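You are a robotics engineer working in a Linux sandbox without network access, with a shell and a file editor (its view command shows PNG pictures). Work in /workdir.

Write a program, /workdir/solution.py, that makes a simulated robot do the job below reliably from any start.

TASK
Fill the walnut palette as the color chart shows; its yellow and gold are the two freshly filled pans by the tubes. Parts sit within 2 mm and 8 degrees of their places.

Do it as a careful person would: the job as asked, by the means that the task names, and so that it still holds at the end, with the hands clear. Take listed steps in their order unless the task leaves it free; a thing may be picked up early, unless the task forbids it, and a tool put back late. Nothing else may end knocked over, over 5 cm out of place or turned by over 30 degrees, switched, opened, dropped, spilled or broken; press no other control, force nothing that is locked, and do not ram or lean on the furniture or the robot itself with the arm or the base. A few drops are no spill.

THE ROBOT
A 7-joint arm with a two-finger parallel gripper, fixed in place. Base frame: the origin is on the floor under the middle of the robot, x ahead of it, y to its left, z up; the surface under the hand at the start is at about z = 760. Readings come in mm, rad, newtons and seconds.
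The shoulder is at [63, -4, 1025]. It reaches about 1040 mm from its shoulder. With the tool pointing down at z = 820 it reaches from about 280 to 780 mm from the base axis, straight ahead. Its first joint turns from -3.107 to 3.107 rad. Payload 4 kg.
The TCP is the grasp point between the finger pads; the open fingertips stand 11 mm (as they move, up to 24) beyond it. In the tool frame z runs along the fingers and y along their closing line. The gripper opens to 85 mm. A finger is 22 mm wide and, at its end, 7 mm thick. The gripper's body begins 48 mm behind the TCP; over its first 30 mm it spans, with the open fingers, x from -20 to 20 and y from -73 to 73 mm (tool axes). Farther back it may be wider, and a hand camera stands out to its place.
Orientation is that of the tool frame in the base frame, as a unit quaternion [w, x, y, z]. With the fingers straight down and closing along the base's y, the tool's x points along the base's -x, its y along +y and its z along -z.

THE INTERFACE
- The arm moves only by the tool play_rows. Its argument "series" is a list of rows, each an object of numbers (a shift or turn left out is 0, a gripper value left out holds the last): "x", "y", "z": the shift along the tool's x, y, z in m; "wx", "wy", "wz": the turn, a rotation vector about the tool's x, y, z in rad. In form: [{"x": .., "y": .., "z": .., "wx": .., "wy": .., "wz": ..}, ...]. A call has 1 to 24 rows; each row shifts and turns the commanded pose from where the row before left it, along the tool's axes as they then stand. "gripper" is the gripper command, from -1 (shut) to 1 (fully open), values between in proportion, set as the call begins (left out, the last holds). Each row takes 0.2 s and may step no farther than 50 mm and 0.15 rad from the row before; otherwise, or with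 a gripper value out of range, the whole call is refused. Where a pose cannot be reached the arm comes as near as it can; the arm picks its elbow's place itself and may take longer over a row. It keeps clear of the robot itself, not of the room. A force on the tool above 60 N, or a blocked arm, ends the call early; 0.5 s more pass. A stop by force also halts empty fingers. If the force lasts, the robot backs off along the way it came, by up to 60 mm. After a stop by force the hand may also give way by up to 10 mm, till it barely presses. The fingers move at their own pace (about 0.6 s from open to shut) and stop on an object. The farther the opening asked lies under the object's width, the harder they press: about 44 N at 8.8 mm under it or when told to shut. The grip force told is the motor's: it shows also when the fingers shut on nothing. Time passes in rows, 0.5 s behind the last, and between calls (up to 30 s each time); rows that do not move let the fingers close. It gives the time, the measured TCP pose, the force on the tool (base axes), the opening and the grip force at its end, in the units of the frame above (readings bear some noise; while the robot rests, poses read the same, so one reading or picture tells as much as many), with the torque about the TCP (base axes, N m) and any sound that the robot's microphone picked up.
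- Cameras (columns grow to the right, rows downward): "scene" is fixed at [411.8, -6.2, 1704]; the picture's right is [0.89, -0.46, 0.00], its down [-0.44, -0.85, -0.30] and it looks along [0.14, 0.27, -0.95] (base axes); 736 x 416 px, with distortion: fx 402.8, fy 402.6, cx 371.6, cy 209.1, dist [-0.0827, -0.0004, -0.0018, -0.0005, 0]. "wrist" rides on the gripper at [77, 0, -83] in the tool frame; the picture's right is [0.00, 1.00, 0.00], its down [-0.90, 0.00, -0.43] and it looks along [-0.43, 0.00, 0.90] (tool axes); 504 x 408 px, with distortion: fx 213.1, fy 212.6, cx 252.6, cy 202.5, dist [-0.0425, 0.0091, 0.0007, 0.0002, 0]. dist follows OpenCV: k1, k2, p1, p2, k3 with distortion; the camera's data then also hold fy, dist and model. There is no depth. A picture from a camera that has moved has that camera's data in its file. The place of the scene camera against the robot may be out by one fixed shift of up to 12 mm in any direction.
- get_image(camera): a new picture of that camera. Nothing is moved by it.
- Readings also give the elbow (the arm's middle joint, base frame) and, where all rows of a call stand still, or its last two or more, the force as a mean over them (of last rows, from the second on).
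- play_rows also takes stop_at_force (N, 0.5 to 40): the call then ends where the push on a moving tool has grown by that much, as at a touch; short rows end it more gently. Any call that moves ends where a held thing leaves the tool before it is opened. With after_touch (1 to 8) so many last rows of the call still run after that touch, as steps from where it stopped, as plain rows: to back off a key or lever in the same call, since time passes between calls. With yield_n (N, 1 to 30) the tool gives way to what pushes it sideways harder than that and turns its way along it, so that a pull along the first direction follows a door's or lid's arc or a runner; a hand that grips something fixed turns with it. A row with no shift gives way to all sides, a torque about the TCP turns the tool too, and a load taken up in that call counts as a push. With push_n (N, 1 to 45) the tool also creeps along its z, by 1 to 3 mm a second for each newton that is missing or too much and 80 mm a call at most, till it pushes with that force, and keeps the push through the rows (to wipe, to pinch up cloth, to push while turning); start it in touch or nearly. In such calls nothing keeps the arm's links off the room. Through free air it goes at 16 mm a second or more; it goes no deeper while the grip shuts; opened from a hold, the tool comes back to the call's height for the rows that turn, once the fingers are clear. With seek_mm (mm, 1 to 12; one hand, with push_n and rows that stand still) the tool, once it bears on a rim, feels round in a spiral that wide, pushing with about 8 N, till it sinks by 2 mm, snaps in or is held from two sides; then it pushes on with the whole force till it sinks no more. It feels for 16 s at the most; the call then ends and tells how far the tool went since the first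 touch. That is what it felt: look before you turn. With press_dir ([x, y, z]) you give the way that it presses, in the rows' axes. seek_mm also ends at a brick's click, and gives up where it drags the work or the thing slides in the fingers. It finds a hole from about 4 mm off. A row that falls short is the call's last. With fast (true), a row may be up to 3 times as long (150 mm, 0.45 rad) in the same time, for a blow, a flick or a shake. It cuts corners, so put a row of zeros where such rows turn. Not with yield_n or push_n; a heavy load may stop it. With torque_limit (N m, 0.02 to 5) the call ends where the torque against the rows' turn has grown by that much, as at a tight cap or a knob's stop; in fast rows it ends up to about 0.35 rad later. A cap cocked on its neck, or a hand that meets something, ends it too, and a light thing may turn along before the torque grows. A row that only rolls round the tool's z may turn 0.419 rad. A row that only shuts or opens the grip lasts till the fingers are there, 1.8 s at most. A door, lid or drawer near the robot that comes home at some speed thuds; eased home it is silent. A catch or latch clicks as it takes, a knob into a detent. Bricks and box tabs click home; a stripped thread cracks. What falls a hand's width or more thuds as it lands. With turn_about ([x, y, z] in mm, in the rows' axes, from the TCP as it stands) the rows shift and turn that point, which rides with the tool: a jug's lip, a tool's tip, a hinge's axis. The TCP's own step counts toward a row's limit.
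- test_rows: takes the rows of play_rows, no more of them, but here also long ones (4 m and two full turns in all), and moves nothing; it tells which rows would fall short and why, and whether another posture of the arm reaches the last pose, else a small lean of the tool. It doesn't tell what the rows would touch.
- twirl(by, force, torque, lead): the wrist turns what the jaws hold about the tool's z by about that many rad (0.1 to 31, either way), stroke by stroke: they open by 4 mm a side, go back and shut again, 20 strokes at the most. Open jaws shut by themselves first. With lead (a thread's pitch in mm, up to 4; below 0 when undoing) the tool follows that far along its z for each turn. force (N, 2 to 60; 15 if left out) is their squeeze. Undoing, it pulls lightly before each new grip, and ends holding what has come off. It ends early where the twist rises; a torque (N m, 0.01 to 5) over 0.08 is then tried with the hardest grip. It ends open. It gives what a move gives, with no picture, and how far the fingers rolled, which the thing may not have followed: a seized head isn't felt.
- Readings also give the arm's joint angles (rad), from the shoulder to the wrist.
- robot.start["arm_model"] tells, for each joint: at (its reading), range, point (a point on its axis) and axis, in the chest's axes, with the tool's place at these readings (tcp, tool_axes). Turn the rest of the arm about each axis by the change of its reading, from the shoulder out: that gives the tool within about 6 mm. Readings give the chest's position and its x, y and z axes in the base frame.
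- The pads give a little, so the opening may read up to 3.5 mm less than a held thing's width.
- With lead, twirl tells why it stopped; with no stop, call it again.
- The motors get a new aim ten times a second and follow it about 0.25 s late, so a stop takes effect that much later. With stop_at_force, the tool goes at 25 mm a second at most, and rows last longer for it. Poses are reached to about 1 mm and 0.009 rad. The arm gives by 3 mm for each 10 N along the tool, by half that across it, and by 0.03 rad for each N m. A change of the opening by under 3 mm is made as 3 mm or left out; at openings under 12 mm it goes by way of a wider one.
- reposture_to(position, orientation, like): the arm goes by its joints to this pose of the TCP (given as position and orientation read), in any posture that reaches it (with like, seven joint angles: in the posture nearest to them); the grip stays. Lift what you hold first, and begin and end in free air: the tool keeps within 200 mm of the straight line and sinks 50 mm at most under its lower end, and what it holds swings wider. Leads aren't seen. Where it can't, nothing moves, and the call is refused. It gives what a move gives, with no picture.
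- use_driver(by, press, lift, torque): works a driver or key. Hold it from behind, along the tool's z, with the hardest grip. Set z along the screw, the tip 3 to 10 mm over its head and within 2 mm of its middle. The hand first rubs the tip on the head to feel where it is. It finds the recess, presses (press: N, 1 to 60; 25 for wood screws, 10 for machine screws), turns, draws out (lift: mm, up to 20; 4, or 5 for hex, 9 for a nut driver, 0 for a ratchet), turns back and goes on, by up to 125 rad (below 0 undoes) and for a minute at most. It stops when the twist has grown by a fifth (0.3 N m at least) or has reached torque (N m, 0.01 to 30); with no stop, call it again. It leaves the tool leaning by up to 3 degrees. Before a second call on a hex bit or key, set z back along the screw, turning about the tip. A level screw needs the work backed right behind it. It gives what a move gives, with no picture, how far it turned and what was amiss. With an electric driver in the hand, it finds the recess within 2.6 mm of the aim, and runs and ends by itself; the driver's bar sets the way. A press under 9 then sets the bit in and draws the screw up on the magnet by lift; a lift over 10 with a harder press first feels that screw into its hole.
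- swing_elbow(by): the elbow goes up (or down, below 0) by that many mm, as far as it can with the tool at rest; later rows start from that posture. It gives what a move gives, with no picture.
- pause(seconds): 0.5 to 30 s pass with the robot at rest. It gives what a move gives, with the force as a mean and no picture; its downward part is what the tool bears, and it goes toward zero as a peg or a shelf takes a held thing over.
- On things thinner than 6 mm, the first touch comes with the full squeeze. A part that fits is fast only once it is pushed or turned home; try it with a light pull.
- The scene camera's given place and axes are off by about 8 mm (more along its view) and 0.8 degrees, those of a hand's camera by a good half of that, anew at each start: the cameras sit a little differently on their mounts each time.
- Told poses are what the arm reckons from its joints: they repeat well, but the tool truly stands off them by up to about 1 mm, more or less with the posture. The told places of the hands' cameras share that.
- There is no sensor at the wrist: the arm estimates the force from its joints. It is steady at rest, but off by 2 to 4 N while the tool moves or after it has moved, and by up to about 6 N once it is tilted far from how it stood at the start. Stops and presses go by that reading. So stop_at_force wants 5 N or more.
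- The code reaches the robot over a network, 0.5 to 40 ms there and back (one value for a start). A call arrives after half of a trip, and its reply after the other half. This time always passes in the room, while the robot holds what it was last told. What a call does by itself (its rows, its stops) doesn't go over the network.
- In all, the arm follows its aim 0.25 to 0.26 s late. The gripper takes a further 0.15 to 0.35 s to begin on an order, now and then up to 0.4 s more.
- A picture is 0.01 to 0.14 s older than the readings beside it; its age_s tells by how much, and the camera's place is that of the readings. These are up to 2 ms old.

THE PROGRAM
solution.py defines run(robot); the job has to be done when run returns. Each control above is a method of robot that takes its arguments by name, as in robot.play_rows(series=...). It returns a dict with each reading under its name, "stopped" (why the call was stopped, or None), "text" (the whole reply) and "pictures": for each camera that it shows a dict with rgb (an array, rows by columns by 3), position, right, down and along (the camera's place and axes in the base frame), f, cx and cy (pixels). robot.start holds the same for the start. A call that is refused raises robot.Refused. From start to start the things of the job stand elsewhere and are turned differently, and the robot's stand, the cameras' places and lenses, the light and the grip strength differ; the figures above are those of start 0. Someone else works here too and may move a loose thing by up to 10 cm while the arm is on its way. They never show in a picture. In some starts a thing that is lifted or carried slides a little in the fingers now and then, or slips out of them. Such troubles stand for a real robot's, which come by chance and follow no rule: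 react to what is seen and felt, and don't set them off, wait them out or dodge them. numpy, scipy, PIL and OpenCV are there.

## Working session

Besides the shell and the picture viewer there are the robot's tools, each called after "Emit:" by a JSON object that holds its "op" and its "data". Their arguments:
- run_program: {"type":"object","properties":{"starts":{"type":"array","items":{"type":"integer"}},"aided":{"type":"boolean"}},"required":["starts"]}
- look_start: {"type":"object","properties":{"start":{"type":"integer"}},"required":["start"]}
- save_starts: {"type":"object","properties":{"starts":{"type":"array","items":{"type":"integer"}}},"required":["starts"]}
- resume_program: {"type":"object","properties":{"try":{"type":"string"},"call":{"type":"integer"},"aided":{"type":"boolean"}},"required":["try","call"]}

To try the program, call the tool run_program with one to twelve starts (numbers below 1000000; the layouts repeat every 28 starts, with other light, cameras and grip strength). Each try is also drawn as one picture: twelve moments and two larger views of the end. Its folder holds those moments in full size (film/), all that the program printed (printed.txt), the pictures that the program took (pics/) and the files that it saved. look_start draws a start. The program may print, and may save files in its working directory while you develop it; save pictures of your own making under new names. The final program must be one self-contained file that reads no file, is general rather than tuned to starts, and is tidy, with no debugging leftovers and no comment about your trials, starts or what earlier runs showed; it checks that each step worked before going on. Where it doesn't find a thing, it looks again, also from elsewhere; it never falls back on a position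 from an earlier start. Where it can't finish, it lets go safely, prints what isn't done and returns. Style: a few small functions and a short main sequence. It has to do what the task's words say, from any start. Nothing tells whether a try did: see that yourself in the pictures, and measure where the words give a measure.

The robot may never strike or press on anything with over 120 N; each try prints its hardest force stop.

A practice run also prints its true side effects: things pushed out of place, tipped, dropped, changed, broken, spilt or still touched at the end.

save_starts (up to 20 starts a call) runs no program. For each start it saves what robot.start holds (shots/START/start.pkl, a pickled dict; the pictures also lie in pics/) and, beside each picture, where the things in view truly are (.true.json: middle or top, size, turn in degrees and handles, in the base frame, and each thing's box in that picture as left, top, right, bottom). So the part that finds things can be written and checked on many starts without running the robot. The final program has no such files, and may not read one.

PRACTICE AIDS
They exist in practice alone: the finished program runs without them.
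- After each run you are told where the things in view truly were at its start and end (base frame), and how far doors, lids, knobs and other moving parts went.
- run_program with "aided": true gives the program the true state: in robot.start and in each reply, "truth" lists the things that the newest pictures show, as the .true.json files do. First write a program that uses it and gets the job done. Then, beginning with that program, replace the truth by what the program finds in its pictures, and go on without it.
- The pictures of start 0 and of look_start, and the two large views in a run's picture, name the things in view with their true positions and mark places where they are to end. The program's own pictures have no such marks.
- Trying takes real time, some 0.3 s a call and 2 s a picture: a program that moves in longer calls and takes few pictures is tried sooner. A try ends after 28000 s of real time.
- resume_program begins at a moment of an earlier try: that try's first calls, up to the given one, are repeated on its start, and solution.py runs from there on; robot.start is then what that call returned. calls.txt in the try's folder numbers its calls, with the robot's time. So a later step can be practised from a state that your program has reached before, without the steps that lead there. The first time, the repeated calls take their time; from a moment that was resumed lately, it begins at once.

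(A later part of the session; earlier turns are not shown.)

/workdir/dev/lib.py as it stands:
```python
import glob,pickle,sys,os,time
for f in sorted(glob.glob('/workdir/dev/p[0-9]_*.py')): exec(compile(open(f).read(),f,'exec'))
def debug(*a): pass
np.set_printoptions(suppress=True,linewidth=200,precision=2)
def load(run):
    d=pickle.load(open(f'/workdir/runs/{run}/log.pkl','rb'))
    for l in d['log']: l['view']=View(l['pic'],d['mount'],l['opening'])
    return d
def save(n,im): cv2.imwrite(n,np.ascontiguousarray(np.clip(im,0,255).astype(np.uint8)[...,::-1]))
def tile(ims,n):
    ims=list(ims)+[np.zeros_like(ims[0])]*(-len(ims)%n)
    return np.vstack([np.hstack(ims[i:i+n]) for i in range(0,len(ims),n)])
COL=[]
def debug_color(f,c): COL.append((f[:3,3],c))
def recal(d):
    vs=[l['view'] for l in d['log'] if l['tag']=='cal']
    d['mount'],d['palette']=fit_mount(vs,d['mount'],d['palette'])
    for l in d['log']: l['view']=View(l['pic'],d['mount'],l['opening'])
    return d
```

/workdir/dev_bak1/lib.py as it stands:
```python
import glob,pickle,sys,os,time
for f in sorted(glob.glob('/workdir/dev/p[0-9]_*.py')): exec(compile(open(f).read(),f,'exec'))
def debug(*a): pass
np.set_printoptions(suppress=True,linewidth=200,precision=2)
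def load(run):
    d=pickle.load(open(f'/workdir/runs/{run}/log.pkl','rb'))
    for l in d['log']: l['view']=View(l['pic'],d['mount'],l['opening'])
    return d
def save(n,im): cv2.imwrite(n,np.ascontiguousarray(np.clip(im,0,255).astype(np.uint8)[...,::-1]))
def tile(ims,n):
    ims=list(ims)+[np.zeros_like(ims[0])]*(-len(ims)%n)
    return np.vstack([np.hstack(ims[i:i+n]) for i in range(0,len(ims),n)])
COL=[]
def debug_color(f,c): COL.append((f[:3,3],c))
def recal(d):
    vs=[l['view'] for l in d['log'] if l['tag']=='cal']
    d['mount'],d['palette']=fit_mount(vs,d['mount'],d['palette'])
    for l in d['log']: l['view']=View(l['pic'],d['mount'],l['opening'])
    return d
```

Emit:
{"op": "run_program", "data": {"starts": [13,0,17,19,20,21,24,25,26,29], "aided": true}}

```text
start 13: the program ran to its end; ended at 819 s after 620 calls; force stops 0; side effects: none; picture: runs/014_start13/film.png
truly, at the start (base frame, mm): arylide yellow deep half pan middle [512.0, 418.0, 765.0], turned 25.0 degrees; quinacridone gold half pan middle [535.0, 324.0, 765.0], turned 26.0 degrees; scarlet half pan middle [621.0, 112.0, 771.0], turned 46.0 degrees; rose half pan middle [288.0, 293.0, 771.0], turned -125.0 degrees; violet half pan middle [712.0, 19.0, 765.0], turned 41.0 degrees; cobalt half pan middle [467.0, 1.0, 768.0], turned 144.0 degrees; olive half pan middle [317.0, 386.0, 771.0], turned -123.0 degrees; slate half pan middle [303.0, 246.0, 771.0], turned 47.0 degrees; lemon whole pan middle [622.0, -30.0, 771.0], turned -118.0 degrees; orange whole pan middle [370.0, 401.0, 771.0], turned -48.0 degrees; crimson whole pan middle [576.0, 67.0, 771.0], turned 48.0 degrees; prussian whole pan middle [258.0, 323.0, 771.0], turned -48.0 degrees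; turquoise whole pan middle [561.0, -12.0, 771.0], turned 37.0 degrees; emerald whole pan middle [238.0, 279.0, 771.0], turned -113.0 degrees; chestnut whole pan middle [394.0, 338.0, 771.0], turned 36.0 degrees; black whole pan middle [607.0, 35.0, 771.0], turned 54.0 degrees
truly, at the end (base frame, mm): arylide yellow deep half pan middle [441.0, 302.0, 782.0], turned -135.0 degrees; quinacridone gold half pan middle [457.0, 286.0, 782.0], turned -135.0 degrees; scarlet half pan middle [473.0, 271.0, 782.0], turned 44.0 degrees; rose half pan middle [488.0, 256.0, 782.0], turned -136.0 degrees; violet half pan middle [504.0, 239.0, 782.0], turned 45.0 degrees; cobalt half pan middle [519.0, 224.0, 782.0], turned -135.0 degrees; olive half pan middle [535.0, 208.0, 782.0], turned 44.0 degrees; slate half pan middle [550.0, 192.0, 782.0], turned 45.0 degrees; lemon whole pan middle [413.0, 274.0, 782.0], turned -135.0 degrees; orange whole pan middle [428.0, 258.0, 782.0], turned -135.0 degrees; crimson whole pan middle [444.0, 242.0, 782.0], turned 45.0 degrees; prussian whole pan middle [460.0, 227.0, 782.0], turned -134.0 degrees; turquoise whole pan middle [475.0, 211.0, 782.0], turned 46.0 degrees; emerald whole pan middle [490.0, 195.0, 782.0], turned 46.0 degrees; chestnut whole pan middle [506.0, 180.0, 782.0], turned 46.0 degrees; black whole pan middle [522.0, 164.0, 782.0], turned -134.0 degrees
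slate: the fingers met something on their way down
slate: the fingers met something on their way down
slate: the fingers met something on their way down
missing [] 1234

start 0: the program ran to its end; ended at 971 s after 719 calls; force stops 0; side effects: none; picture: runs/014_start0/film.png
truly, at the start (base frame, mm): arylide yellow deep half pan middle [545.0, 505.0, 765.0], turned 105.0 degrees; quinacridone gold half pan middle [515.0, 466.0, 765.0], turned 61.0 degrees; scarlet half pan middle [700.0, 229.0, 769.0], turned -119.0 degrees; rose half pan middle [335.0, 410.0, 771.0], turned 125.0 degrees; violet half pan middle [742.0, 139.0, 771.0], turned 20.0 degrees; cobalt half pan middle [583.0, 141.0, 771.0], turned 5.0 degrees; olive half pan middle [360.0, 530.0, 771.0], turned 64.0 degrees; slate half pan middle [348.0, 323.0, 771.0], turned 146.0 degrees; lemon whole pan middle [689.0, 84.0, 771.0], turned -77.0 degrees; orange whole pan middle [398.0, 476.0, 771.0], turned 42.0 degrees; crimson whole pan middle [611.0, 173.0, 771.0], turned 48.0 degrees; prussian whole pan middle [307.0, 474.0, 771.0], turned 38.0 degrees; turquoise whole pan middle [596.0, 94.0, 771.0], turned 37.0 degrees; emerald whole pan middle [303.0, 352.0, 771.0], turned -37.0 degrees; chestnut whole pan middle [430.0, 444.0, 771.0], turned 36.0 degrees; black whole pan middle [643.0, 141.0, 771.0], turned 54.0 degrees
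truly, at the end (base frame, mm): arylide yellow deep half pan middle [475.0, 407.0, 782.0], turned 45.0 degrees; quinacridone gold half pan middle [491.0, 391.0, 782.0], turned 44.0 degrees; scarlet half pan middle [506.0, 376.0, 782.0], turned -135.0 degrees; rose half pan middle [523.0, 360.0, 782.0], turned 45.0 degrees; violet half pan middle [538.0, 344.0, 782.0], turned 45.0 degrees; cobalt half pan middle [553.0, 329.0, 782.0], turned 45.0 degrees; olive half pan middle [569.0, 313.0, 782.0], turned -135.0 degrees; slate half pan middle [585.0, 297.0, 782.0], turned -135.0 degrees; lemon whole pan middle [447.0, 378.0, 782.0], turned -135.0 degrees; orange whole pan middle [462.0, 363.0, 782.0], turned -135.0 degrees; crimson whole pan middle [478.0, 347.0, 782.0], turned 45.0 degrees; prussian whole pan middle [494.0, 331.0, 782.0], turned -135.0 degrees; turquoise whole pan middle [510.0, 315.0, 782.0], turned 45.0 degrees; emerald whole pan middle [524.0, 301.0, 782.0], turned 45.0 degrees; chestnut whole pan middle [541.0, 285.0, 782.0], turned 45.0 degrees; black whole pan middle [556.0, 269.0, 782.0], turned -135.0 degrees
brush: the palette is not where it was
brush: its outline is not clear
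brush: its outline is not clear
brush: its outline is not clear
brush: its outline is not clear
brush: its outline is not clear
brush: its outline is not clear
missing ['brush'] 1227
brush: the palette is not where it was
brush: its outline is not clear
brush: its outline is not clear
brush: its outline is not clear
brush: its outline is not clear
brush: its outline is not clear
brush: its outline is not clear
missing ['brush'] 1494

start 17: the program ran to its end; ended at 705 s after 548 calls; force stops 0; side effects: none; picture: runs/014_start17/film.png
truly, at the start (base frame, mm): arylide yellow deep half pan middle [517.0, 408.0, 765.0], turned 132.0 degrees; quinacridone gold half pan middle [533.0, 367.0, 765.0], turned 95.0 degrees; scarlet half pan middle [640.0, 145.0, 771.0], turned -164.0 degrees; rose half pan middle [353.0, 360.0, 771.0], turned 42.0 degrees; violet half pan middle [720.0, 84.0, 771.0], turned 43.0 degrees; cobalt half pan middle [581.0, 77.0, 771.0], turned 135.0 degrees; olive half pan middle [366.0, 437.0, 771.0], turned 54.0 degrees; slate half pan middle [366.0, 297.0, 771.0], turned 105.0 degrees; lemon whole pan middle [718.0, 26.0, 769.0], turned -85.0 degrees; orange whole pan middle [398.0, 405.0, 771.0], turned 42.0 degrees; crimson whole pan middle [611.0, 102.0, 771.0], turned 48.0 degrees; prussian whole pan middle [321.0, 392.0, 771.0], turned 38.0 degrees; turquoise whole pan middle [552.0, 2.0, 771.0], turned 93.0 degrees; emerald whole pan middle [277.0, 273.0, 770.0], turned 43.0 degrees; chestnut whole pan middle [430.0, 374.0, 771.0], turned 36.0 degrees; black whole pan middle [643.0, 70.0, 771.0], turned 54.0 degrees
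truly, at the end (base frame, mm): rose half pan middle [523.0, 289.0, 782.0], turned -135.0 degrees; violet half pan middle [538.0, 275.0, 782.0], turned 45.0 degrees; cobalt half pan middle [554.0, 258.0, 782.0], turned -135.0 degrees; olive half pan middle [569.0, 243.0, 782.0], turned 45.0 degrees; slate half pan middle [584.0, 227.0, 782.0], turned -135.0 degrees; crimson whole pan middle [479.0, 276.0, 782.0], turned 45.0 degrees; prussian whole pan middle [494.0, 261.0, 782.0], turned -135.0 degrees; turquoise whole pan middle [510.0, 245.0, 782.0], turned 45.0 degrees; emerald whole pan middle [525.0, 229.0, 782.0], turned 45.0 degrees; chestnut whole pan middle [541.0, 214.0, 782.0], turned 45.0 degrees; black whole pan middle [556.0, 198.0, 782.0], turned -135.0 degrees; buff half pan middle [558.0, 158.0, 782.0], turned -135.0 degrees; mint half pan middle [574.0, 141.0, 782.0], turned -135.0 degrees; porcelain well dish middle [599.0, 183.0, 786.0], turned 111.0 degrees; pocket brush middle [480.0, 219.0, 782.0], turned 45.0 degrees; pan board middle [492.0, 210.0, 769.0], turned -45.0 degrees
missing ['rose', 'olive'] 1031
missing ['yellow', 'gold', 'scarlet', 'rose', 'lemon', 'orange', 'crimson'] 1098

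start 19: the program ran to its end; ended at 786 s after 576 calls; force stops 0; side effects: none; picture: runs/014_start19/film.png
truly, at the start (base frame, mm): arylide yellow deep half pan middle [551.0, -50.0, 765.0], turned 9.0 degrees; quinacridone gold half pan middle [552.0, 43.0, 765.0], turned -6.0 degrees; scarlet half pan middle [510.0, -247.0, 765.0], turned 90.0 degrees; rose half pan middle [404.0, 105.0, 771.0], turned -3.0 degrees; violet half pan middle [472.0, -390.0, 768.0], turned 104.0 degrees; cobalt half pan middle [331.0, -234.0, 771.0], turned -41.0 degrees; olive half pan middle [499.0, 170.0, 771.0], turned -122.0 degrees; slate half pan middle [310.0, 65.0, 771.0], turned -63.0 degrees; lemon whole pan middle [404.0, -350.0, 771.0], turned 3.0 degrees; orange whole pan middle [468.0, 105.0, 771.0], turned -3.0 degrees; crimson whole pan middle [404.0, -260.0, 771.0], turned 3.0 degrees; prussian whole pan middle [354.0, 145.0, 771.0], turned 26.0 degrees; turquoise whole pan middle [280.0, -331.0, 769.0], turned -138.0 degrees; emerald whole pan middle [338.0, 105.0, 771.0], turned 6.0 degrees; chestnut whole pan middle [450.0, 66.0, 771.0], turned 83.0 degrees; black whole pan middle [404.0, -305.0, 771.0], turned 9.0 degrees
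truly, at the end (base frame, mm): arylide yellow deep half pan middle [474.0, 1.0, 782.0], turned 0.0 degrees; quinacridone gold half pan middle [474.0, -21.0, 782.0], turned 179.0 degrees; scarlet half pan middle [474.0, -43.0, 782.0], turned 0.0 degrees; rose half pan middle [474.0, -65.0, 782.0], turned 180.0 degrees; violet half pan middle [474.0, -87.0, 782.0], turned 180.0 degrees; cobalt half pan middle [475.0, -109.0, 782.0], turned 180.0 degrees; olive half pan middle [474.0, -131.0, 782.0], turned -1.0 degrees; slate half pan middle [474.0, -153.0, 782.0], turned 1.0 degrees; lemon whole pan middle [434.0, 1.0, 782.0], turned 0.0 degrees; orange whole pan middle [433.0, -21.0, 782.0], turned 180.0 degrees; crimson whole pan middle [434.0, -43.0, 782.0], turned -1.0 degrees; prussian whole pan middle [434.0, -65.0, 782.0], turned 179.0 degrees; turquoise whole pan middle [434.0, -87.0, 782.0], turned -1.0 degrees; emerald whole pan middle [434.0, -109.0, 782.0], turned -1.0 degrees; chestnut whole pan middle [433.0, -131.0, 782.0], turned -180.0 degrees; black whole pan middle [433.0, -153.0, 782.0], turned 179.0 degrees
missing [] 1181

start 20: the program ran to its end; ended at 663 s after 515 calls; force stops 0; side effects: none; picture: runs/014_start20/film.png
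truly, at the start (base frame, mm): arylide yellow deep half pan middle [522.0, 447.0, 765.0], turned -117.0 degrees; quinacridone gold half pan middle [588.0, 404.0, 765.0], turned 80.0 degrees; scarlet half pan middle [656.0, 218.0, 771.0], turned 46.0 degrees; rose half pan middle [348.0, 411.0, 771.0], turned 105.0 degrees; violet half pan middle [761.0, 139.0, 768.0], turned -11.0 degrees; cobalt half pan middle [564.0, 126.0, 771.0], turned 43.0 degrees; olive half pan middle [336.0, 526.0, 770.0], turned 8.0 degrees; slate half pan middle [338.0, 352.0, 771.0], turned 47.0 degrees; lemon whole pan middle [638.0, 77.0, 771.0], turned 36.0 degrees; orange whole pan middle [398.0, 476.0, 771.0], turned 42.0 degrees; crimson whole pan middle [611.0, 173.0, 771.0], turned 48.0 degrees; prussian whole pan middle [306.0, 462.0, 771.0], turned 28.0 degrees; turquoise whole pan middle [581.0, 82.0, 771.0], turned -131.0 degrees; emerald whole pan middle [253.0, 372.0, 771.0], turned -23.0 degrees; chestnut whole pan middle [430.0, 444.0, 771.0], turned 36.0 degrees; black whole pan middle [643.0, 141.0, 771.0], turned 54.0 degrees
truly, at the end (base frame, mm): arylide yellow deep half pan middle [475.0, 407.0, 782.0], turned -135.0 degrees; quinacridone gold half pan middle [491.0, 392.0, 782.0], turned 45.0 degrees; scarlet half pan middle [507.0, 376.0, 782.0], turned 45.0 degrees; rose half pan middle [523.0, 361.0, 782.0], turned 45.0 degrees; violet half pan middle [539.0, 345.0, 782.0], turned 45.0 degrees; cobalt half pan middle [553.0, 330.0, 782.0], turned -135.0 degrees; olive half pan middle [570.0, 314.0, 782.0], turned 45.0 degrees; slate half pan middle [585.0, 299.0, 782.0], turned 45.0 degrees; lemon whole pan middle [447.0, 378.0, 782.0], turned 45.0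 degrees; orange whole pan middle [462.0, 363.0, 782.0], turned -135.0 degrees; crimson whole pan middle [479.0, 347.0, 782.0], turned 44.0 degrees; prussian whole pan middle [494.0, 332.0, 782.0], turned -135.0 degrees; turquoise whole pan middle [509.0, 316.0, 782.0], turned -135.0 degrees; emerald whole pan middle [525.0, 301.0, 782.0], turned 45.0 degrees; chestnut whole pan middle [541.0, 285.0, 782.0], turned 45.0 degrees; black whole pan middle [556.0, 270.0, 782.0], turned -135.0 degrees
missing [] 1007

start 21: the program ran to its end; ended at 795 s after 605 calls; force stops 0; side effects: none; picture: runs/014_start21/film.png
truly, at the start (base frame, mm): arylide yellow deep half pan middle [492.0, 338.0, 765.0], turned 41.0 degrees; quinacridone gold half pan middle [540.0, 310.0, 765.0], turned -162.0 degrees; scarlet half pan middle [656.0, 77.0, 771.0], turned 46.0 degrees; rose half pan middle [353.0, 289.0, 771.0], turned 42.0 degrees; violet half pan middle [758.0, 2.0, 769.0], turned 159.0 degrees; cobalt half pan middle [566.0, -27.0, 771.0], turned -30.0 degrees; olive half pan middle [382.0, 381.0, 771.0], turned 84.0 degrees; slate half pan middle [305.0, 165.0, 768.0], turned -146.0 degrees; lemon whole pan middle [656.0, -74.0, 771.0], turned -102.0 degrees; orange whole pan middle [398.0, 335.0, 771.0], turned 42.0 degrees; crimson whole pan middle [611.0, 31.0, 771.0], turned 48.0 degrees; prussian whole pan middle [294.0, 287.0, 771.0], turned 24.0 degrees; turquoise whole pan middle [596.0, -47.0, 771.0], turned 37.0 degrees; emerald whole pan middle [275.0, 237.0, 771.0], turned -77.0 degrees; chestnut whole pan middle [430.0, 303.0, 771.0], turned 36.0 degrees; black whole pan middle [643.0, 0.0, 771.0], turned 54.0 degrees
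truly, at the end (base frame, mm): arylide yellow deep half pan middle [475.0, 265.0, 782.0], turned 45.0 degrees; quinacridone gold half pan middle [492.0, 250.0, 782.0], turned 45.0 degrees; scarlet half pan middle [506.0, 234.0, 782.0], turned 45.0 degrees; rose half pan middle [523.0, 219.0, 782.0], turned -135.0 degrees; violet half pan middle [538.0, 203.0, 782.0], turned -135.0 degrees; cobalt half pan middle [553.0, 188.0, 782.0], turned 46.0 degrees; olive half pan middle [570.0, 172.0, 782.0], turned -135.0 degrees; slate half pan middle [584.0, 156.0, 782.0], turned 46.0 degrees; lemon whole pan middle [447.0, 237.0, 782.0], turned -135.0 degrees; orange whole pan middle [463.0, 221.0, 782.0], turned -135.0 degrees; crimson whole pan middle [478.0, 206.0, 782.0], turned 45.0 degrees; prussian whole pan middle [494.0, 191.0, 782.0], turned -135.0 degrees; turquoise whole pan middle [510.0, 174.0, 782.0], turned 45.0 degrees; emerald whole pan middle [525.0, 159.0, 782.0], turned 45.0 degrees; chestnut whole pan middle [540.0, 144.0, 782.0], turned 45.0 degrees; black whole pan middle [556.0, 128.0, 782.0], turned -135.0 degrees
missing ['brush'] 1106
brush: its outline is not clear
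brush: its outline is not clear
brush: its outline is not clear
brush: its outline is not clear
brush: its outline is not clear
missing ['yellow', 'rose'] 1253

start 24: the program ran to its end; ended at 784 s after 606 calls; force stops 0; side effects: none; picture: runs/014_start24/film.png
truly, at the start (base frame, mm): arylide yellow deep half pan middle [547.0, 430.0, 765.0], turned -169.0 degrees; quinacridone gold half pan middle [586.0, 398.0, 765.0], turned 105.0 degrees; scarlet half pan middle [691.0, 193.0, 771.0], turned -51.0 degrees; rose half pan middle [388.0, 395.0, 771.0], turned 42.0 degrees; violet half pan middle [755.0, 119.0, 771.0], turned 43.0 degrees; cobalt half pan middle [575.0, 53.0, 771.0], turned -12.0 degrees; olive half pan middle [371.0, 475.0, 771.0], turned 172.0 degrees; slate half pan middle [373.0, 317.0, 771.0], turned 47.0 degrees; lemon whole pan middle [698.0, 3.0, 769.0], turned -11.0 degrees; orange whole pan middle [433.0, 441.0, 771.0], turned 42.0 degrees; crimson whole pan middle [646.0, 137.0, 771.0], turned 48.0 degrees; prussian whole pan middle [356.0, 427.0, 771.0], turned 38.0 degrees; turquoise whole pan middle [631.0, 59.0, 771.0], turned 37.0 degrees; emerald whole pan middle [313.0, 313.0, 771.0], turned -49.0 degrees; chestnut whole pan middle [465.0, 409.0, 771.0], turned 36.0 degrees; black whole pan middle [678.0, 105.0, 771.0], turned 54.0 degrees
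truly, at the end (base frame, mm): arylide yellow deep half pan middle [511.0, 372.0, 782.0], turned 45.0 degrees; quinacridone gold half pan middle [527.0, 356.0, 782.0], turned 46.0 degrees; scarlet half pan middle [542.0, 340.0, 782.0], turned -134.0 degrees; rose half pan middle [558.0, 325.0, 782.0], turned -135.0 degrees; violet half pan middle [574.0, 309.0, 782.0], turned 45.0 degrees; cobalt half pan middle [589.0, 294.0, 782.0], turned 45.0 degrees; olive half pan middle [605.0, 278.0, 782.0], turned -135.0 degrees; slate half pan middle [621.0, 262.0, 782.0], turned -135.0 degrees; lemon whole pan middle [482.0, 343.0, 782.0], turned 45.0 degrees; orange whole pan middle [498.0, 327.0, 782.0], turned -135.0 degrees; crimson whole pan middle [514.0, 312.0, 782.0], turned 45.0 degrees; prussian whole pan middle [529.0, 296.0, 782.0], turned -134.0 degrees; turquoise whole pan middle [545.0, 280.0, 782.0], turned 45.0 degrees; emerald whole pan middle [561.0, 265.0, 782.0], turned 46.0 degrees; chestnut whole pan middle [576.0, 250.0, 782.0], turned 45.0 degrees; black whole pan middle [592.0, 234.0, 782.0], turned -134.0 degrees
missing ['brush'] 989
brush: its outline is not clear
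brush: its outline is not clear
brush: its outline is not clear
brush: its outline is not clear
brush: its outline is not clear
brush: its outline is not clear
brush: its outline is not clear
missing ['brush'] 1159

start 25: the program ran to its end; ended at 899 s after 673 calls; force stops 0; side effects: none; picture: runs/014_start25/film.png
truly, at the start (base frame, mm): arylide yellow deep half pan middle [538.0, 301.0, 765.0], turned -67.0 degrees; quinacridone gold half pan middle [477.0, 401.0, 765.0], turned 15.0 degrees; scarlet half pan middle [615.0, 163.0, 771.0], turned 142.0 degrees; rose half pan middle [282.0, 360.0, 771.0], turned 42.0 degrees; violet half pan middle [651.0, 34.0, 769.0], turned -120.0 degrees; cobalt half pan middle [457.0, 45.0, 771.0], turned -159.0 degrees; olive half pan middle [283.0, 411.0, 771.0], turned 136.0 degrees; slate half pan middle [266.0, 247.0, 771.0], turned 109.0 degrees; lemon whole pan middle [604.0, 38.0, 771.0], turned 48.0 degrees; orange whole pan middle [327.0, 405.0, 771.0], turned 42.0 degrees; crimson whole pan middle [540.0, 102.0, 771.0], turned 48.0 degrees; prussian whole pan middle [250.0, 392.0, 771.0], turned 38.0 degrees; turquoise whole pan middle [515.0, -29.0, 771.0], turned -102.0 degrees; emerald whole pan middle [199.0, 286.0, 771.0], turned 0.0 degrees; chestnut whole pan middle [359.0, 373.0, 771.0], turned 36.0 degrees; black whole pan middle [572.0, 70.0, 771.0], turned 54.0 degrees
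truly, at the end (base frame, mm): arylide yellow deep half pan middle [405.0, 336.0, 782.0], turned -134.0 degrees; quinacridone gold half pan middle [421.0, 320.0, 782.0], turned -135.0 degrees; scarlet half pan middle [436.0, 305.0, 782.0], turned 45.0 degrees; rose half pan middle [451.0, 290.0, 782.0], turned -135.0 degrees; violet half pan middle [468.0, 274.0, 782.0], turned -135.0 degrees; cobalt half pan middle [483.0, 259.0, 782.0], turned 46.0 degrees; olive half pan middle [499.0, 243.0, 782.0], turned -135.0 degrees; slate half pan middle [515.0, 227.0, 782.0], turned -135.0 degrees; lemon whole pan middle [377.0, 308.0, 782.0], turned 45.0 degrees; orange whole pan middle [392.0, 292.0, 782.0], turned -134.0 degrees; crimson whole pan middle [408.0, 277.0, 782.0], turned 46.0 degrees; prussian whole pan middle [287.0, 348.0, 775.0], turned -4.0 degrees; turquoise whole pan middle [439.0, 246.0, 782.0], turned -135.0 degrees; emerald whole pan middle [454.0, 230.0, 782.0], turned 45.0 degrees; chestnut whole pan middle [470.0, 215.0, 782.0], turned 45.0 degrees; black whole pan middle [486.0, 200.0, 782.0], turned -135.0 degrees
prussian: a move fell short (stopped in row 8: the held thing left the tool; the commanded pose is now the measured one)
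prussian: it is not to be seen
turquoise: a move fell short (stopped in row 6: the held thing left the tool; the commanded pose is now the measured one)
missing ['prussian'] 1248
prussian: it is not to be seen
missing ['prussian'] 1356

start 26: the program ran to its end; ended at 775 s after 587 calls; force stops 0; side effects: none; picture: runs/014_start26/film.png
truly, at the start (base frame, mm): arylide yellow deep half pan middle [477.0, 427.0, 765.0], turned 83.0 degrees; quinacridone gold half pan middle [425.0, 477.0, 765.0], turned 105.0 degrees; scarlet half pan middle [573.0, 275.0, 771.0], turned 173.0 degrees; rose half pan middle [247.0, 466.0, 771.0], turned 42.0 degrees; violet half pan middle [598.0, 191.0, 771.0], turned 77.0 degrees; cobalt half pan middle [446.0, 110.0, 771.0], turned 121.0 degrees; olive half pan middle [247.0, 578.0, 770.0], turned 20.0 degrees; slate half pan middle [232.0, 388.0, 771.0], turned 47.0 degrees; lemon whole pan middle [606.0, 130.0, 769.0], turned 147.0 degrees; orange whole pan middle [280.0, 528.0, 771.0], turned -152.0 degrees; crimson whole pan middle [505.0, 208.0, 771.0], turned 48.0 degrees; prussian whole pan middle [188.0, 523.0, 769.0], turned -11.0 degrees; turquoise whole pan middle [490.0, 130.0, 771.0], turned 37.0 degrees; emerald whole pan middle [183.0, 404.0, 771.0], turned 157.0 degrees; chestnut whole pan middle [337.0, 487.0, 771.0], turned -121.0 degrees; black whole pan middle [537.0, 176.0, 771.0], turned 54.0 degrees
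truly, at the end (base frame, mm): arylide yellow deep half pan middle [369.0, 442.0, 782.0], turned 45.0 degrees; quinacridone gold half pan middle [385.0, 427.0, 782.0], turned 45.0 degrees; scarlet half pan middle [400.0, 411.0, 782.0], turned 45.0 degrees; rose half pan middle [416.0, 395.0, 782.0], turned -135.0 degrees; violet half pan middle [431.0, 380.0, 782.0], turned 45.0 degrees; cobalt half pan middle [448.0, 364.0, 782.0], turned -135.0 degrees; olive half pan middle [463.0, 349.0, 782.0], turned 45.0 degrees; slate half pan middle [478.0, 333.0, 782.0], turned 45.0 degrees; lemon whole pan middle [341.0, 413.0, 782.0], turned -136.0 degrees; orange whole pan middle [356.0, 398.0, 782.0], turned 45.0 degrees; crimson whole pan middle [372.0, 382.0, 782.0], turned 44.0 degrees; prussian whole pan middle [388.0, 367.0, 782.0], turned -136.0 degrees; turquoise whole pan middle [404.0, 351.0, 782.0], turned 44.0 degrees; emerald whole pan middle [419.0, 336.0, 782.0], turned -136.0 degrees; chestnut whole pan middle [435.0, 320.0, 782.0], turned -136.0 degrees; black whole pan middle [451.0, 305.0, 782.0], turned -136.0 degrees
missing ['yellow'] 1177
missing [] 1232

start 29: the program ran to its end; ended at 835 s after 609 calls; force stops 0; side effects: none; picture: runs/014_start29/film.png
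truly, at the start (base frame, mm): arylide yellow deep half pan middle [474.0, 543.0, 765.0], turned -175.0 degrees; quinacridone gold half pan middle [581.0, 423.0, 765.0], turned -46.0 degrees; scarlet half pan middle [621.0, 253.0, 771.0], turned 46.0 degrees; rose half pan middle [317.0, 466.0, 771.0], turned 42.0 degrees; violet half pan middle [726.0, 174.0, 768.0], turned 76.0 degrees; cobalt half pan middle [467.0, 142.0, 768.0], turned -177.0 degrees; olive half pan middle [321.0, 564.0, 771.0], turned -123.0 degrees; slate half pan middle [311.0, 407.0, 771.0], turned 155.0 degrees; lemon whole pan middle [663.0, 146.0, 771.0], turned -38.0 degrees; orange whole pan middle [363.0, 511.0, 771.0], turned 42.0 degrees; crimson whole pan middle [576.0, 208.0, 771.0], turned 48.0 degrees; prussian whole pan middle [277.0, 503.0, 771.0], turned 27.0 degrees; turquoise whole pan middle [561.0, 129.0, 771.0], turned 37.0 degrees; emerald whole pan middle [235.0, 390.0, 771.0], turned 41.0 degrees; chestnut whole pan middle [428.0, 502.0, 769.0], turned -117.0 degrees; black whole pan middle [607.0, 176.0, 771.0], turned 54.0 degrees
truly, at the end (base frame, mm): rose half pan middle [487.0, 395.0, 782.0], turned -135.0 degrees; violet half pan middle [503.0, 379.0, 782.0], turned 46.0 degrees; cobalt half pan middle [518.0, 364.0, 782.0], turned -135.0 degrees; olive half pan middle [534.0, 349.0, 782.0], turned -134.0 degrees; slate half pan middle [549.0, 333.0, 782.0], turned -135.0 degrees; crimson whole pan middle [443.0, 382.0, 782.0], turned 45.0 degrees; prussian whole pan middle [459.0, 367.0, 782.0], turned -135.0 degrees; turquoise whole pan middle [475.0, 351.0, 782.0], turned 45.0 degrees; emerald whole pan middle [491.0, 336.0, 782.0], turned 45.0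 degrees; chestnut whole pan middle [506.0, 320.0, 782.0], turned -135.0 degrees; black whole pan middle [521.0, 305.0, 782.0], turned -135.0 degrees; buff half pan middle [523.0, 263.0, 782.0], turned 45.0 degrees; mint half pan middle [539.0, 247.0, 782.0], turned -135.0 degrees; porcelain well dish middle [564.0, 290.0, 786.0], turned 22.0 degrees; pocket brush middle [445.0, 326.0, 782.0], turned 45.0 degrees; pan board middle [457.0, 315.0, 769.0], turned -45.0 degrees
cobalt: the fingers did not close on it
brush: the palette is not where it was
missing [] 1278
```

```bash
cd /workdir/runs; for s in 13 0 17 19 20 21 24 25 26 29; do echo "== $s"; grep -h -E 'MOVED|SOUND|!!|touched' 014_start$s/debug.txt | cut -c1-200; done; echo; grep -h -E "slate" 014_start13/debug.txt | cut -c1-150;  echo; grep -h -E "cobalt" 014_start29/debug.txt | cut -c1-150; echo; grep -h -A3 -E "drift" 014_start25/debug.txt | grep -E 'drift|insert' | cut -c1-150
```

```text
== 13
[60 p19]   MOVED slate half pan [303. 246. 771.] [374. 205. 771.] 0
[165 p48] touched 5.735857422026015
[180 p51] touched 5.2937621247818925
[195 p54] touched 5.266426446796913
== 0
== 17
== 19
== 20
== 21
== 24
[234 p55]   MOVED chestnut whole pan [465. 409. 771.] [395. 386. 771.] 0
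== 25
[380 p92]   !! play_rows stopped in row 8: the held thing left the tool; the commanded pose is now the measured one
[443 p118]   !! play_rows stopped in row 6: the held thing left the tool; the commanded pose is now the measured one
== 26
== 29

[60 p19]   MOVED slate half pan [303. 246. 771.] [374. 205. 771.] 0
[134 p35] sight slate None
[158 p47] sight slate ((0.9), array([ 0., -0.]))
[160 p48] measure slate [373.  205.3 776.1] 1.7 1.0 48
[160 p48] grip slate 3.1 [-0.  0. -6.] True 3
[165 p48] TROUBLE slate the fingers met something on their way down
[173 p50] sight slate ((0.8), array([ 0., -0.]))
[175 p51] measure slate [373.2 205.  776.6] 2.9 1.0 48
[175 p51] grip slate 3.1 [ 4.  0. -6.] True 7
[180 p51] TROUBLE slate the fingers met something on their way down
[188 p53] sight slate ((1.0), array([-0.,  0.]))
[190 p54] measure slate [373.1 205.3 776.1] 3.3 1.0 48
[190 p54] grip slate 3.1 [-4.  0. -6.] True 7
[195 p54] TROUBLE slate the fingers met something on their way down
[203 p56] sight slate ((0.7), array([0., 0.]))
[205 p57] measure slate [373.3 205.  776.8] 1.6 1.0 48
[205 p57] grip slate 4.7 [ 0. -0. -6.] False 14
[220 p59] sight slate ((1.2), array([-0., -0.]))
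[222 p60] measure slate [330.8 308.1 776.2] 2.7 1.0 48
[222 p60] grip slate 0.0 [ 0.  0. -6.] True 3
[230 p61] drift slate 0.22 0.0 6 true [[-0.6, -0.7, -0.1, 0]]
[233 p61] insert slate [-0.4  0.6] [ 0.   0.5 -0.2] 1.3 [1. 1. 0.]
[238 p62] seated slate [-0.5 -0.1  0.9] 0.7 1.0 24
[620 p140] seated slate [ 0.1 -0.2  0.9] 0.5 1.0 48

[235 p55] sight cobalt ((1.6), array([ 1., -3.]))
[237 p56] measure cobalt [465.6 141.7 772.5] 14.6 1.0 48
[237 p56] grip cobalt 4.7 [ 0. -0. -6.] False 17
[254 p59] sight cobalt ((1.7), array([0., 0.]))
[256 p60] measure cobalt [325.1 449.4 777.9] 13.8 0.9583333333333334 48
[256 p60] grip cobalt 4.7 [-0. -0. -6.] False 15
[261 p60] TROUBLE cobalt the fingers did not close on it
[269 p62] sight cobalt ((1.6), array([ 0., -1.]))
[271 p63] measure cobalt [325.6 448.4 775.6] 1.8 1.0 48
[271 p63] grip cobalt 4.7 [ 0. -0. -6.] False 12
[286 p65] sight cobalt ((1.6), array([-0.,  0.]))
[288 p66] measure cobalt [329.7 447.6 775.9] 1.6 1.0 48
[288 p66] grip cobalt 0.0 [ 0.  0. -6.] True 3
[296 p67] drift cobalt -1.09 0.6 5 true [[-1.2, -0.1, 0.1, 0]]
[299 p67] insert cobalt [-0.3  0.1] [-0.2  0.3 -0.1] 0.2 [-1.  1. -1.]
[304 p68] seated cobalt [-0.6  0.3  1.1] 0.2 1.0 24
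[609 p131] seated cobalt [-0.2  0.   1. ] 0.3 1.0 48

[54 p19] drift rose -0.5 0.83 6 true [[0.1, 0.2, 0.8, 0]]
[57 p19] insert rose [ 0.1 -0. ] [ 0.  -0.2 -0.2] 0.9 [-2.  0.  5.]
[74 p23] drift buff -0.0 1.0 6 true [[-1.0, 0.5, -0.1, 0]]
[77 p23] insert buff [-0.1  0.3] [ 0.4  0.2 -0.5] 1.6 [ 0. -1.  3.]
[100 p29] drift mint 0.52 0.0 6 true []
[103 p29] insert mint [0.1 0.9] [-0.4 -0.3 -0.5] 0.9 [0. 0. 5.]
[120 p33] drift olive -0.77 0.67 6 true [[-0.7, 0.3, 0.9, 1]]
[124 p33] insert olive [ 0.2 -0.5] [-0.1  0.6 -0.4] 1.7 [-3.  0.  5.]
[141 p37] drift scarlet -0.2 0.67 6 true [[0.1, -0.1, 0.2, 0]]
[144 p37] insert scarlet [0.3 0.6] [ 0.1 -0.2 -0.3] 0.9 [-1. -1.  5.]
[161 p41] drift slate -0.06 0.5 6 true [[-0.3, 0.3, 0.2, 0]]
[164 p41] insert slate [ 0.3 -0.1] [-0.1  0.1 -0.6] 1.3 [-0.  1.  6.]
[183 p45] drift cobalt 0.08 0.5 6 true [[-0.2, 0.5, -0.3, 0]]
[186 p45] insert cobalt [0.3 0. ] [ 0.1 -0.4 -0.4] 1.1 [-1.  1.  5.]
[208 p51] drift gold 0.08 1.0 6 true [[0.7, -0.5, -0.4, 0]]
[211 p51] insert gold [0.3 0.3] [-0.6  0.1 -0.4] 0.3 [-3. -1.  7.]
[228 p55] drift yellow 0.93 0.17 6 true [[0.2, -1.0, 0.6, 0]]
[232 p55] insert yellow [-0.6  0.3] [-0.5 -0.  -1.2] 0.2 [-2.  0.  6.]
[292 p75] drift violet 0.51 0.0 6 true [[0.5, -0.6, 0.2, 0]]
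[295 p75] insert violet [-0.5  0.5] [-0.6  0.4 -0.4] 1.5 [-1. -0.  2.]
[316 p81] drift lemon -0.38 0.79 14 true [[0.8, -0.6, 0.6, 0]]
[319 p81] insert lemon [ 0.3 -0.5] [-0.5 -0.3 -0.2] 0.4 [-2. -2.  4.]
[339 p85] drift orange -0.03 0.36 14 true [[-0.3, -0.4, -0.3, 0]]
[343 p85] insert orange [-0.2  0.8] [-0.1 -0.1 -1.2] 0.4 [4. 2. 7.]
[360 p89] drift crimson -0.91 0.5 14 true [[0.0, -1.1, 0.0, 0]]
[363 p89] insert crimson [ 0.1 -0.4] [-0.1 -0.5  0.2] 1.3 [ 0. -2.  4.]
[463 p123] drift turquoise -0.32 1.0 14 true [[0.5, -0.2, -0.4, 0]]
[466 p123] insert turquoise [-0.1 -0.2] [ 0.3 -0.3 -0.1] 1.4 [-1.  1.  4.]
[501 p130] drift emerald 0.51 1.0 14 true [[-0.0, 0.6, -0.2, 0]]
[505 p130] insert emerald [-0.3  0.7] [-0.6  0.2  0.1] 0.8 [-0.  2.  4.]
[523 p134] drift chestnut 0.02 1.0 14 true [[-0.3, 0.1, 0.3, 0]]
[526 p134] insert chestnut [ 0.1 -0.1] [-0.2 -0.4 -0.2] 0.7 [0. 2. 5.]
[545 p138] drift black 0.41 1.0 14 true [[0.4, 0.6, -0.4, 0]]
[548 p138] insert black [-0.2 -0.1] [-0.6 -0.  -0. ] 1.3 [-1.  0.  2.]
[566 p142] drift brush 0.2 1.0 10 true []
[569 p142] insert brush [-0.3 -0. ] [ 0.7  0.2 -0.5] 3.4 [-2. -0.  6.]
[587 p146] drift dish -0.47 1.0 15 true []
[590 p146] insert dish [ 0.8 -0.7] [-0.7  0.2 -1.3] 0.5 [-3.  1.  6.]
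```

```bash
cd /workdir/runs; cat 014*/debug.txt | grep insert | python3 -c "
import sys,re,numpy as np
R=[]
for l in sys.stdin:
    n=l.split()[3]; v=[float(x) for x in re.findall(r'-?\d+\.?\d*',l.split(n)[1])]
    R.append(v[:6])
    if v[5]>1.9: print(l.strip())
R=np.array(R);print(len(R),R.mean(0).round(2),R.std(0).round(2),abs(R).max(0))"; cat 014*/debug.txt | grep -E 'insert (yellow|gold)' | cut -c1-100; cat 014*/debug.txt | grep follow | awk '{print $NF}' | sort -n | head -12 | tr '\n' ' '; grep -h -B8 -A6 'TROUBLE brush the pal' 014_start0/debug.txt | head -24 | cut -c1-140
```

```text
[359 p76] insert prussian [-0.1  0.2] [-0.   0.2 -0.6] 2.2 [-1.  0. -1.]
[121 p32] insert scarlet [-0.4 -0.3] [-0.3 -0.2 -1.8] 3.3 [ 1. -1.  2.]
[481 p109] insert turquoise [0.3 0.1] [-0.4 -0.3 -0.6] 2.4 [ 1.  1. -2.]
[564 p125] insert brush [0.3 0.2] [-0.1 -0.2 -0.4] 2.8 [ 1. -1.  0.]
[100 p28] insert cobalt [ 0.5 -0.4] [-0.5 -0.5 -2.8] 3.8 [-1. -2.  5.]
[353 p76] insert prussian [0.4 0.7] [ 0.3 -0.6 -0.7] 2.0 [ 0. -0. -0.]
[473 p99] insert brush [-0.7 -0.3] [ 0.1 -0.  -0.3] 3.0 [-0. -2.  0.]
[537 p113] insert brush [-0.4 -0.1] [-0.6 -0.1 -0.2] 3.2 [0. 0. 2.]
[98 p26] insert mint [ 0.1 -0.1] [ 0.1 -0.2 -1.5] 3.3 [-2.  0.  1.]
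[104 p27] insert mint [ 0.2 -0. ] [ 0.1 -0.  -0.4] 2.2 [-1.  1.  0.]
[480 p103] insert brush [-0.2  0.2] [ 0.4 -0.  -0.3] 2.8 [-1.  0. -1.]
[122 p32] insert scarlet [-0.1 -0.3] [ 0.2 -0.3 -0.5] 2.3 [3. 2. 0.]
[167 p42] insert olive [0.5 0.5] [-0.   0.1 -2.4] 3.8 [-2.  0.  4.]
[314 p71] insert lemon [0.3 0.5] [-0.2  0.2 -0.4] 2.3 [ 1. -0.  1.]
[481 p103] insert brush [ 0.2 -0.9] [-0.1  0.7 -0.1] 3.8 [1. 2. 2.]
[395 p87] insert emerald [ 0.5 -0.7] [-0.7 -0.1 -3.7] 3.6 [ 0. -1.  5.]
[466 p101] insert brush [0.  0.2] [-0.2 -0.1 -0.1] 3.6 [-0. -0.  1.]
[569 p142] insert brush [-0.3 -0. ] [ 0.7  0.2 -0.5] 3.4 [-2. -0.  6.]
[503 p109] insert brush [-0.5  0.3] [-0.3 -0.3 -0.1] 3.3 [-2. -1.  2.]
[100 p28] insert slate [0.1 0.3] [-1.2 -0.7 -2.7] 3.5 [-1. -1.  2.]
[388 p85] insert orange [-0.2 -0.3] [ 0.1 -0.3 -1.3] 2.2 [2. 1. 2.]
[574 p121] insert brush [-0.2  0.3] [-0.2  0.1 -0.1] 3.0 [0. 1. 0.]
204 [ 0.01  0.   -0.14 -0.02 -0.41  1.18] [0.38 0.39 0.33 0.32 0.61 0.8 ] [1.1 0.9 1.2 0.9 3.7 3.8]
[255 p56] insert gold [0.  0.1] [ 0.5 -0.  -1.2] 1.0 [0. 1. 2.]
[275 p60] insert yellow [-0.5 -0.4] [-0.5  0.6 -0.7] 0.2 [0. 1. 2.]
[336 p80] insert gold [ 0.2 -0.1] [-0.1  0.2 -1.4] 0.5 [ 1. -1.  2.]
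[358 p84] insert yellow [0.3 0.3] [-0.  -0.1 -1. ] 0.4 [ 1. -1.  2.]
[232 p53] insert yellow [-1.   0.4] [ 0.6  0.2 -1.4] 0.4 [ 1. -2.  3.]
[252 p57] insert gold [-0.   0.2] [-0.3 -0.2 -1.3] 0.3 [ 0. -0.  2.]
[271 p62] insert gold [ 0.7 -0.4] [-0.4  0.5 -1.4] 0.5 [-0.  0.  6.]
[291 p66] insert yellow [-0.4 -0. ] [-0.   0.4 -0.4] 0.3 [ 1. -0.  2.]
[269 p61] insert yellow [-0.2 -0.9] [-0.2  0.1 -1.6] 0.7 [ 0. -0.  5.]
[293 p67] insert gold [-0.2  0.3] [-0.3  0.  -1.4] 0.4 [ 1. -0.  1.]
[270 p61] insert yellow [ 0.6 -0.2] [-0.   0.3 -0.2] 0.4 [1. 2. 1.]
[294 p67] insert gold [-0.1  0.1] [-0.7  0.  -0.8] 0.1 [1. 1. 2.]
[228 p54] insert yellow [-0.4 -0.7] [-0.5  0.5 -1.7] 1.0 [ 1. -3.  2.]
[252 p60] insert gold [-0.3  0.1] [-0.6 -0.2 -1.2] 0.3 [1. 0. 3.]
[211 p51] insert gold [0.3 0.3] [-0.6  0.1 -0.4] 0.3 [-3. -1.  7.]
[232 p55] insert yellow [-0.6  0.3] [-0.5 -0.  -1.2] 0.2 [-2.  0.  6.]
[257 p61] insert gold [-0.4  0.6] [ 0.2 -0.2 -1.6] 0.6 [-0. -0.  4.]
[278 p65] insert yellow [0.1 0.3] [-0.6  0.2 -1.7] 0.7 [ 0. -0.  4.]
[320 p71] insert yellow [0.2 0.2] [-0.2 -0.  -1.3] 0.4 [-1. -1.  1.]
[345 p77] insert gold [-0.4  0.6] [ 0.1  0.1 -1.5] 0.5 [0. 0. 2.]
0.58 0.58 0.6 0.63 0.64 0.66 0.66 0.66 0.67 0.69 0.69 0.7 [439 p92] drift black -0.32 1.0 14 true [[-0.8, -0.5, 0.2, 0]]
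[442 p92] insert black [-0.2  0.3] [ 0.4 -0.2  0.2] 0.2 [-2.  0. -1.]
[447 p93] follow [519.5 308.1] -44.9 0.75
[447 p93] seated black [-0.3 -0.4  0.1] -0.7 1.0 36
[452 p95] measure brush [423.3 246.4 782.8] 0.2 0.9375 64
[452 p95] grip brush 0.0 [-12.  -0.  -7.] True 3
[457 p95] held [12.2  0.1 -6.4] 9.0
[460 p96] follow [519.7 308.1] -44.85 0.58
[460 p96] TROUBLE brush the palette is not where it was
[464 p97] spare 33.0 -223.0 -33.0
[471 p98] follow [519.5 308.3] -44.94 0.91
[475 p100] measure brush [347.3 450.9 774. ] 2.6 0.6875 64
[475 p100] TROUBLE brush its outline is not clear
[481 p101] follow [519.6 308.3] -44.92 0.91
[483 p102] follow [519.6 308.2] -44.94 0.93
--
[592 p140] brush 0.8378879 [597. 329. 777.] -179.9658253269052
[594 p141] brush 0.94684994 [602. 329. 777.] -62.96582532690519
[596 p142] brush 1.3311764 [346. 452. 777.] 45.03417467309477
[604 p146] brush 1.2826892 [353. 447. 777.] 45.03417467309477
[608 p148] measure brush [347.1 451.2 773.1] 2.3 0.828125 64
[608 p148] grip brush 0.0 [-12.   0.  -7.] True 0
[613 p148] held [11.5 -0.1 -6.8] 9.0
[616 p149] follow [519.8 307.9] -45.03 0.58
```

```bash
cd /workdir/runs; tail -n 52 014_start17/debug.txt | cut -c1-90 | grep -v -E 'brush [01]' | awk 'NR<=8 || /follow/ || /rose|olive|yellow|lemon/'; echo; for s in 21 24 26; do grep seated 014_start$s/debug.txt | awk '$(NF-1)<0.86' | cut -c1-90; done; echo; grep -E 'measure brush' 014_start2[14]/debug.txt | cut -c1-100; cd ../dev; cat > /tmp/s6.py <<'E'
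exec(open('/workdir/dev/lib.py').read())
d=load('014_start0'); e=load('014_start25'); f=load('014_start17')
ims=[d['log'][96]['view'].rgb,d['log'][100]['view'].rgb,f['log'][-4]['view'].rgb,f['log'][-3]['view'].rgb]
save('/tmp/a.png',tile([cv2.resize(i,None,fx=1.4,fy=1.4) for i in ims],2))
E
python3 /tmp/s6.py
```

```text
[494 p105] follow [520.7 237.9] -45.24 0.85
[494 p105] drift dish -1.32 0.73 15 true []
[497 p105] insert dish [ 0.5 -0.3] [-0.2  0.1 -1. ] -0.0 [ 0. -0.  1.]
[502 p106] follow [520.8 238.1] -45.18 0.79
[502 p106] seated dish [ 0.1 -0.6  1.4] -0.0 1.0 40
[504 p107] follow [520.3 237.6] -45.2 0.95
[512 p111] seated rose [0.2 0.4 0.8] 0.5 0.67 72
[512 p111] seated buff [-0.2  1.1  1.2] -0.1 1.0 48
[512 p111] seated olive [ 0.2  0.6 -0.3] -0.4 0.79 48
[512 p111] seated yellow [-0.2  0.7  1.7] 0.2 1.0 48
[512 p111] seated lemon [0.7 0.7 1.3] 0.1 1.0 72
[532 p121] sight rose ((1.2), array([0., 0.]))
[534 p122] measure rose [523.3 289.5 788.2] 2.7 1.0 48
[536 p123] sight olive ((1.0), array([ 0., -2.]))
[538 p124] measure olive [569.9 243.1 788.2] 3.0 1.0 48
[540 p125] follow [520.9 238.3] -45.2 0.94
[548 p129] seated yellow [ 0.1 -0.1  2.5] -0.0 1.0 48
[548 p129] seated lemon [1.1 0.1 2.3] 0.2 1.0 72
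[548 p129] seated rose [ 0.3 -0.5  1.2] 0.4 0.78 72
[548 p129] seated olive [-0.1 -0.1  0.8] -0.5 0.96 48

[521 p115] seated brush [0.1 0.1 0.4] -0.2 0.44 124
[605 p147] seated rose [0.4 0.6 0.3] 0.4 0.79 72
[605 p147] seated slate [-0.1 -0.3 -0. ] 0.4 0.85 48
[605 p147] seated yellow [-0.7 -0.3  0. ] -0.3 0.6 48
[605 p147] seated brush [ 1.1 -0.3  0.5] -0.5 0.46 124
[506 p113] seated brush [ 0.4 -0.1  0.6] 0.4 0.38 121
[508 p110] seated brush [-0.3  0.1 -1.3] -0.5 0.81 32
[555 p122] seated yellow [-0.1 -0.2  0.6] -0.2 0.79 48
[555 p122] seated brush [-1.6  0.   0.6] 0.1 0.62 120
[587 p138] seated brush [-1.6  0.2  0.9] -0.0 0.57 120

014_start21/debug.txt:[470 p102] measure brush [422.9 105.2 782.7] 0.1 1.0 64
014_start21/debug.txt:[490 p106] measure brush [480.2 148.3 788.4] 0.2 0.828125 64
014_start21/debug.txt:[545 p127] measure brush [686.  104.7 774.8] 3.0 0.5 64
014_start21/debug.txt:[555 p130] measure brush [549.4 241.3 784.5] 3.1 0.65 60
014_start21/debug.txt:[565 p133] measure brush [737.3 180.8 776.7] 1.7 0.625 64
014_start21/debug.txt:[575 p136] measure brush [ 747.7 -267.3  785. ] 3.3 0.55 60
014_start21/debug.txt:[585 p139] measure brush [576.3 243.1 797.6] 37.6 0.4375 64
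014_start21/debug.txt:[595 p142] measure brush [480.3 148.4 787.6] 1.6 0.890625 64
014_start24/debug.txt:[455 p100] measure brush [458.8 210.6 782.2] 0.1 0.921875 64
014_start24/debug.txt:[475 p104] measure brush [515.9 254.6 787.5] 0.4 0.78125 64
014_start24/debug.txt:[530 p125] measure brush [591.6 349.8 778.4] 4.7 0.4 60
014_start24/debug.txt:[540 p128] measure brush [742.3 191.7 794.5] 21.4 0.6333333333333333 60
014_start24/debug.txt:[550 p131] measure brush [169.  467.8 787.9] 8.2 0.53125 64
014_start24/debug.txt:[560 p134] measure brush [ 767.6 -152.8  760.2] 6.3 0.5625 64
014_start24/debug.txt:[570 p137] measure brush [516.2 254.5 784.3] 4.2 0.578125 64
014_start24/debug.txt:[580 p140] measure brush [546.6  66.  819.3] 24.5 0.5172413793103449 58
014_start24/debug.txt:[590 p143] measure brush [299.2 464.9 768.2] 5.6 0.53125 64
```

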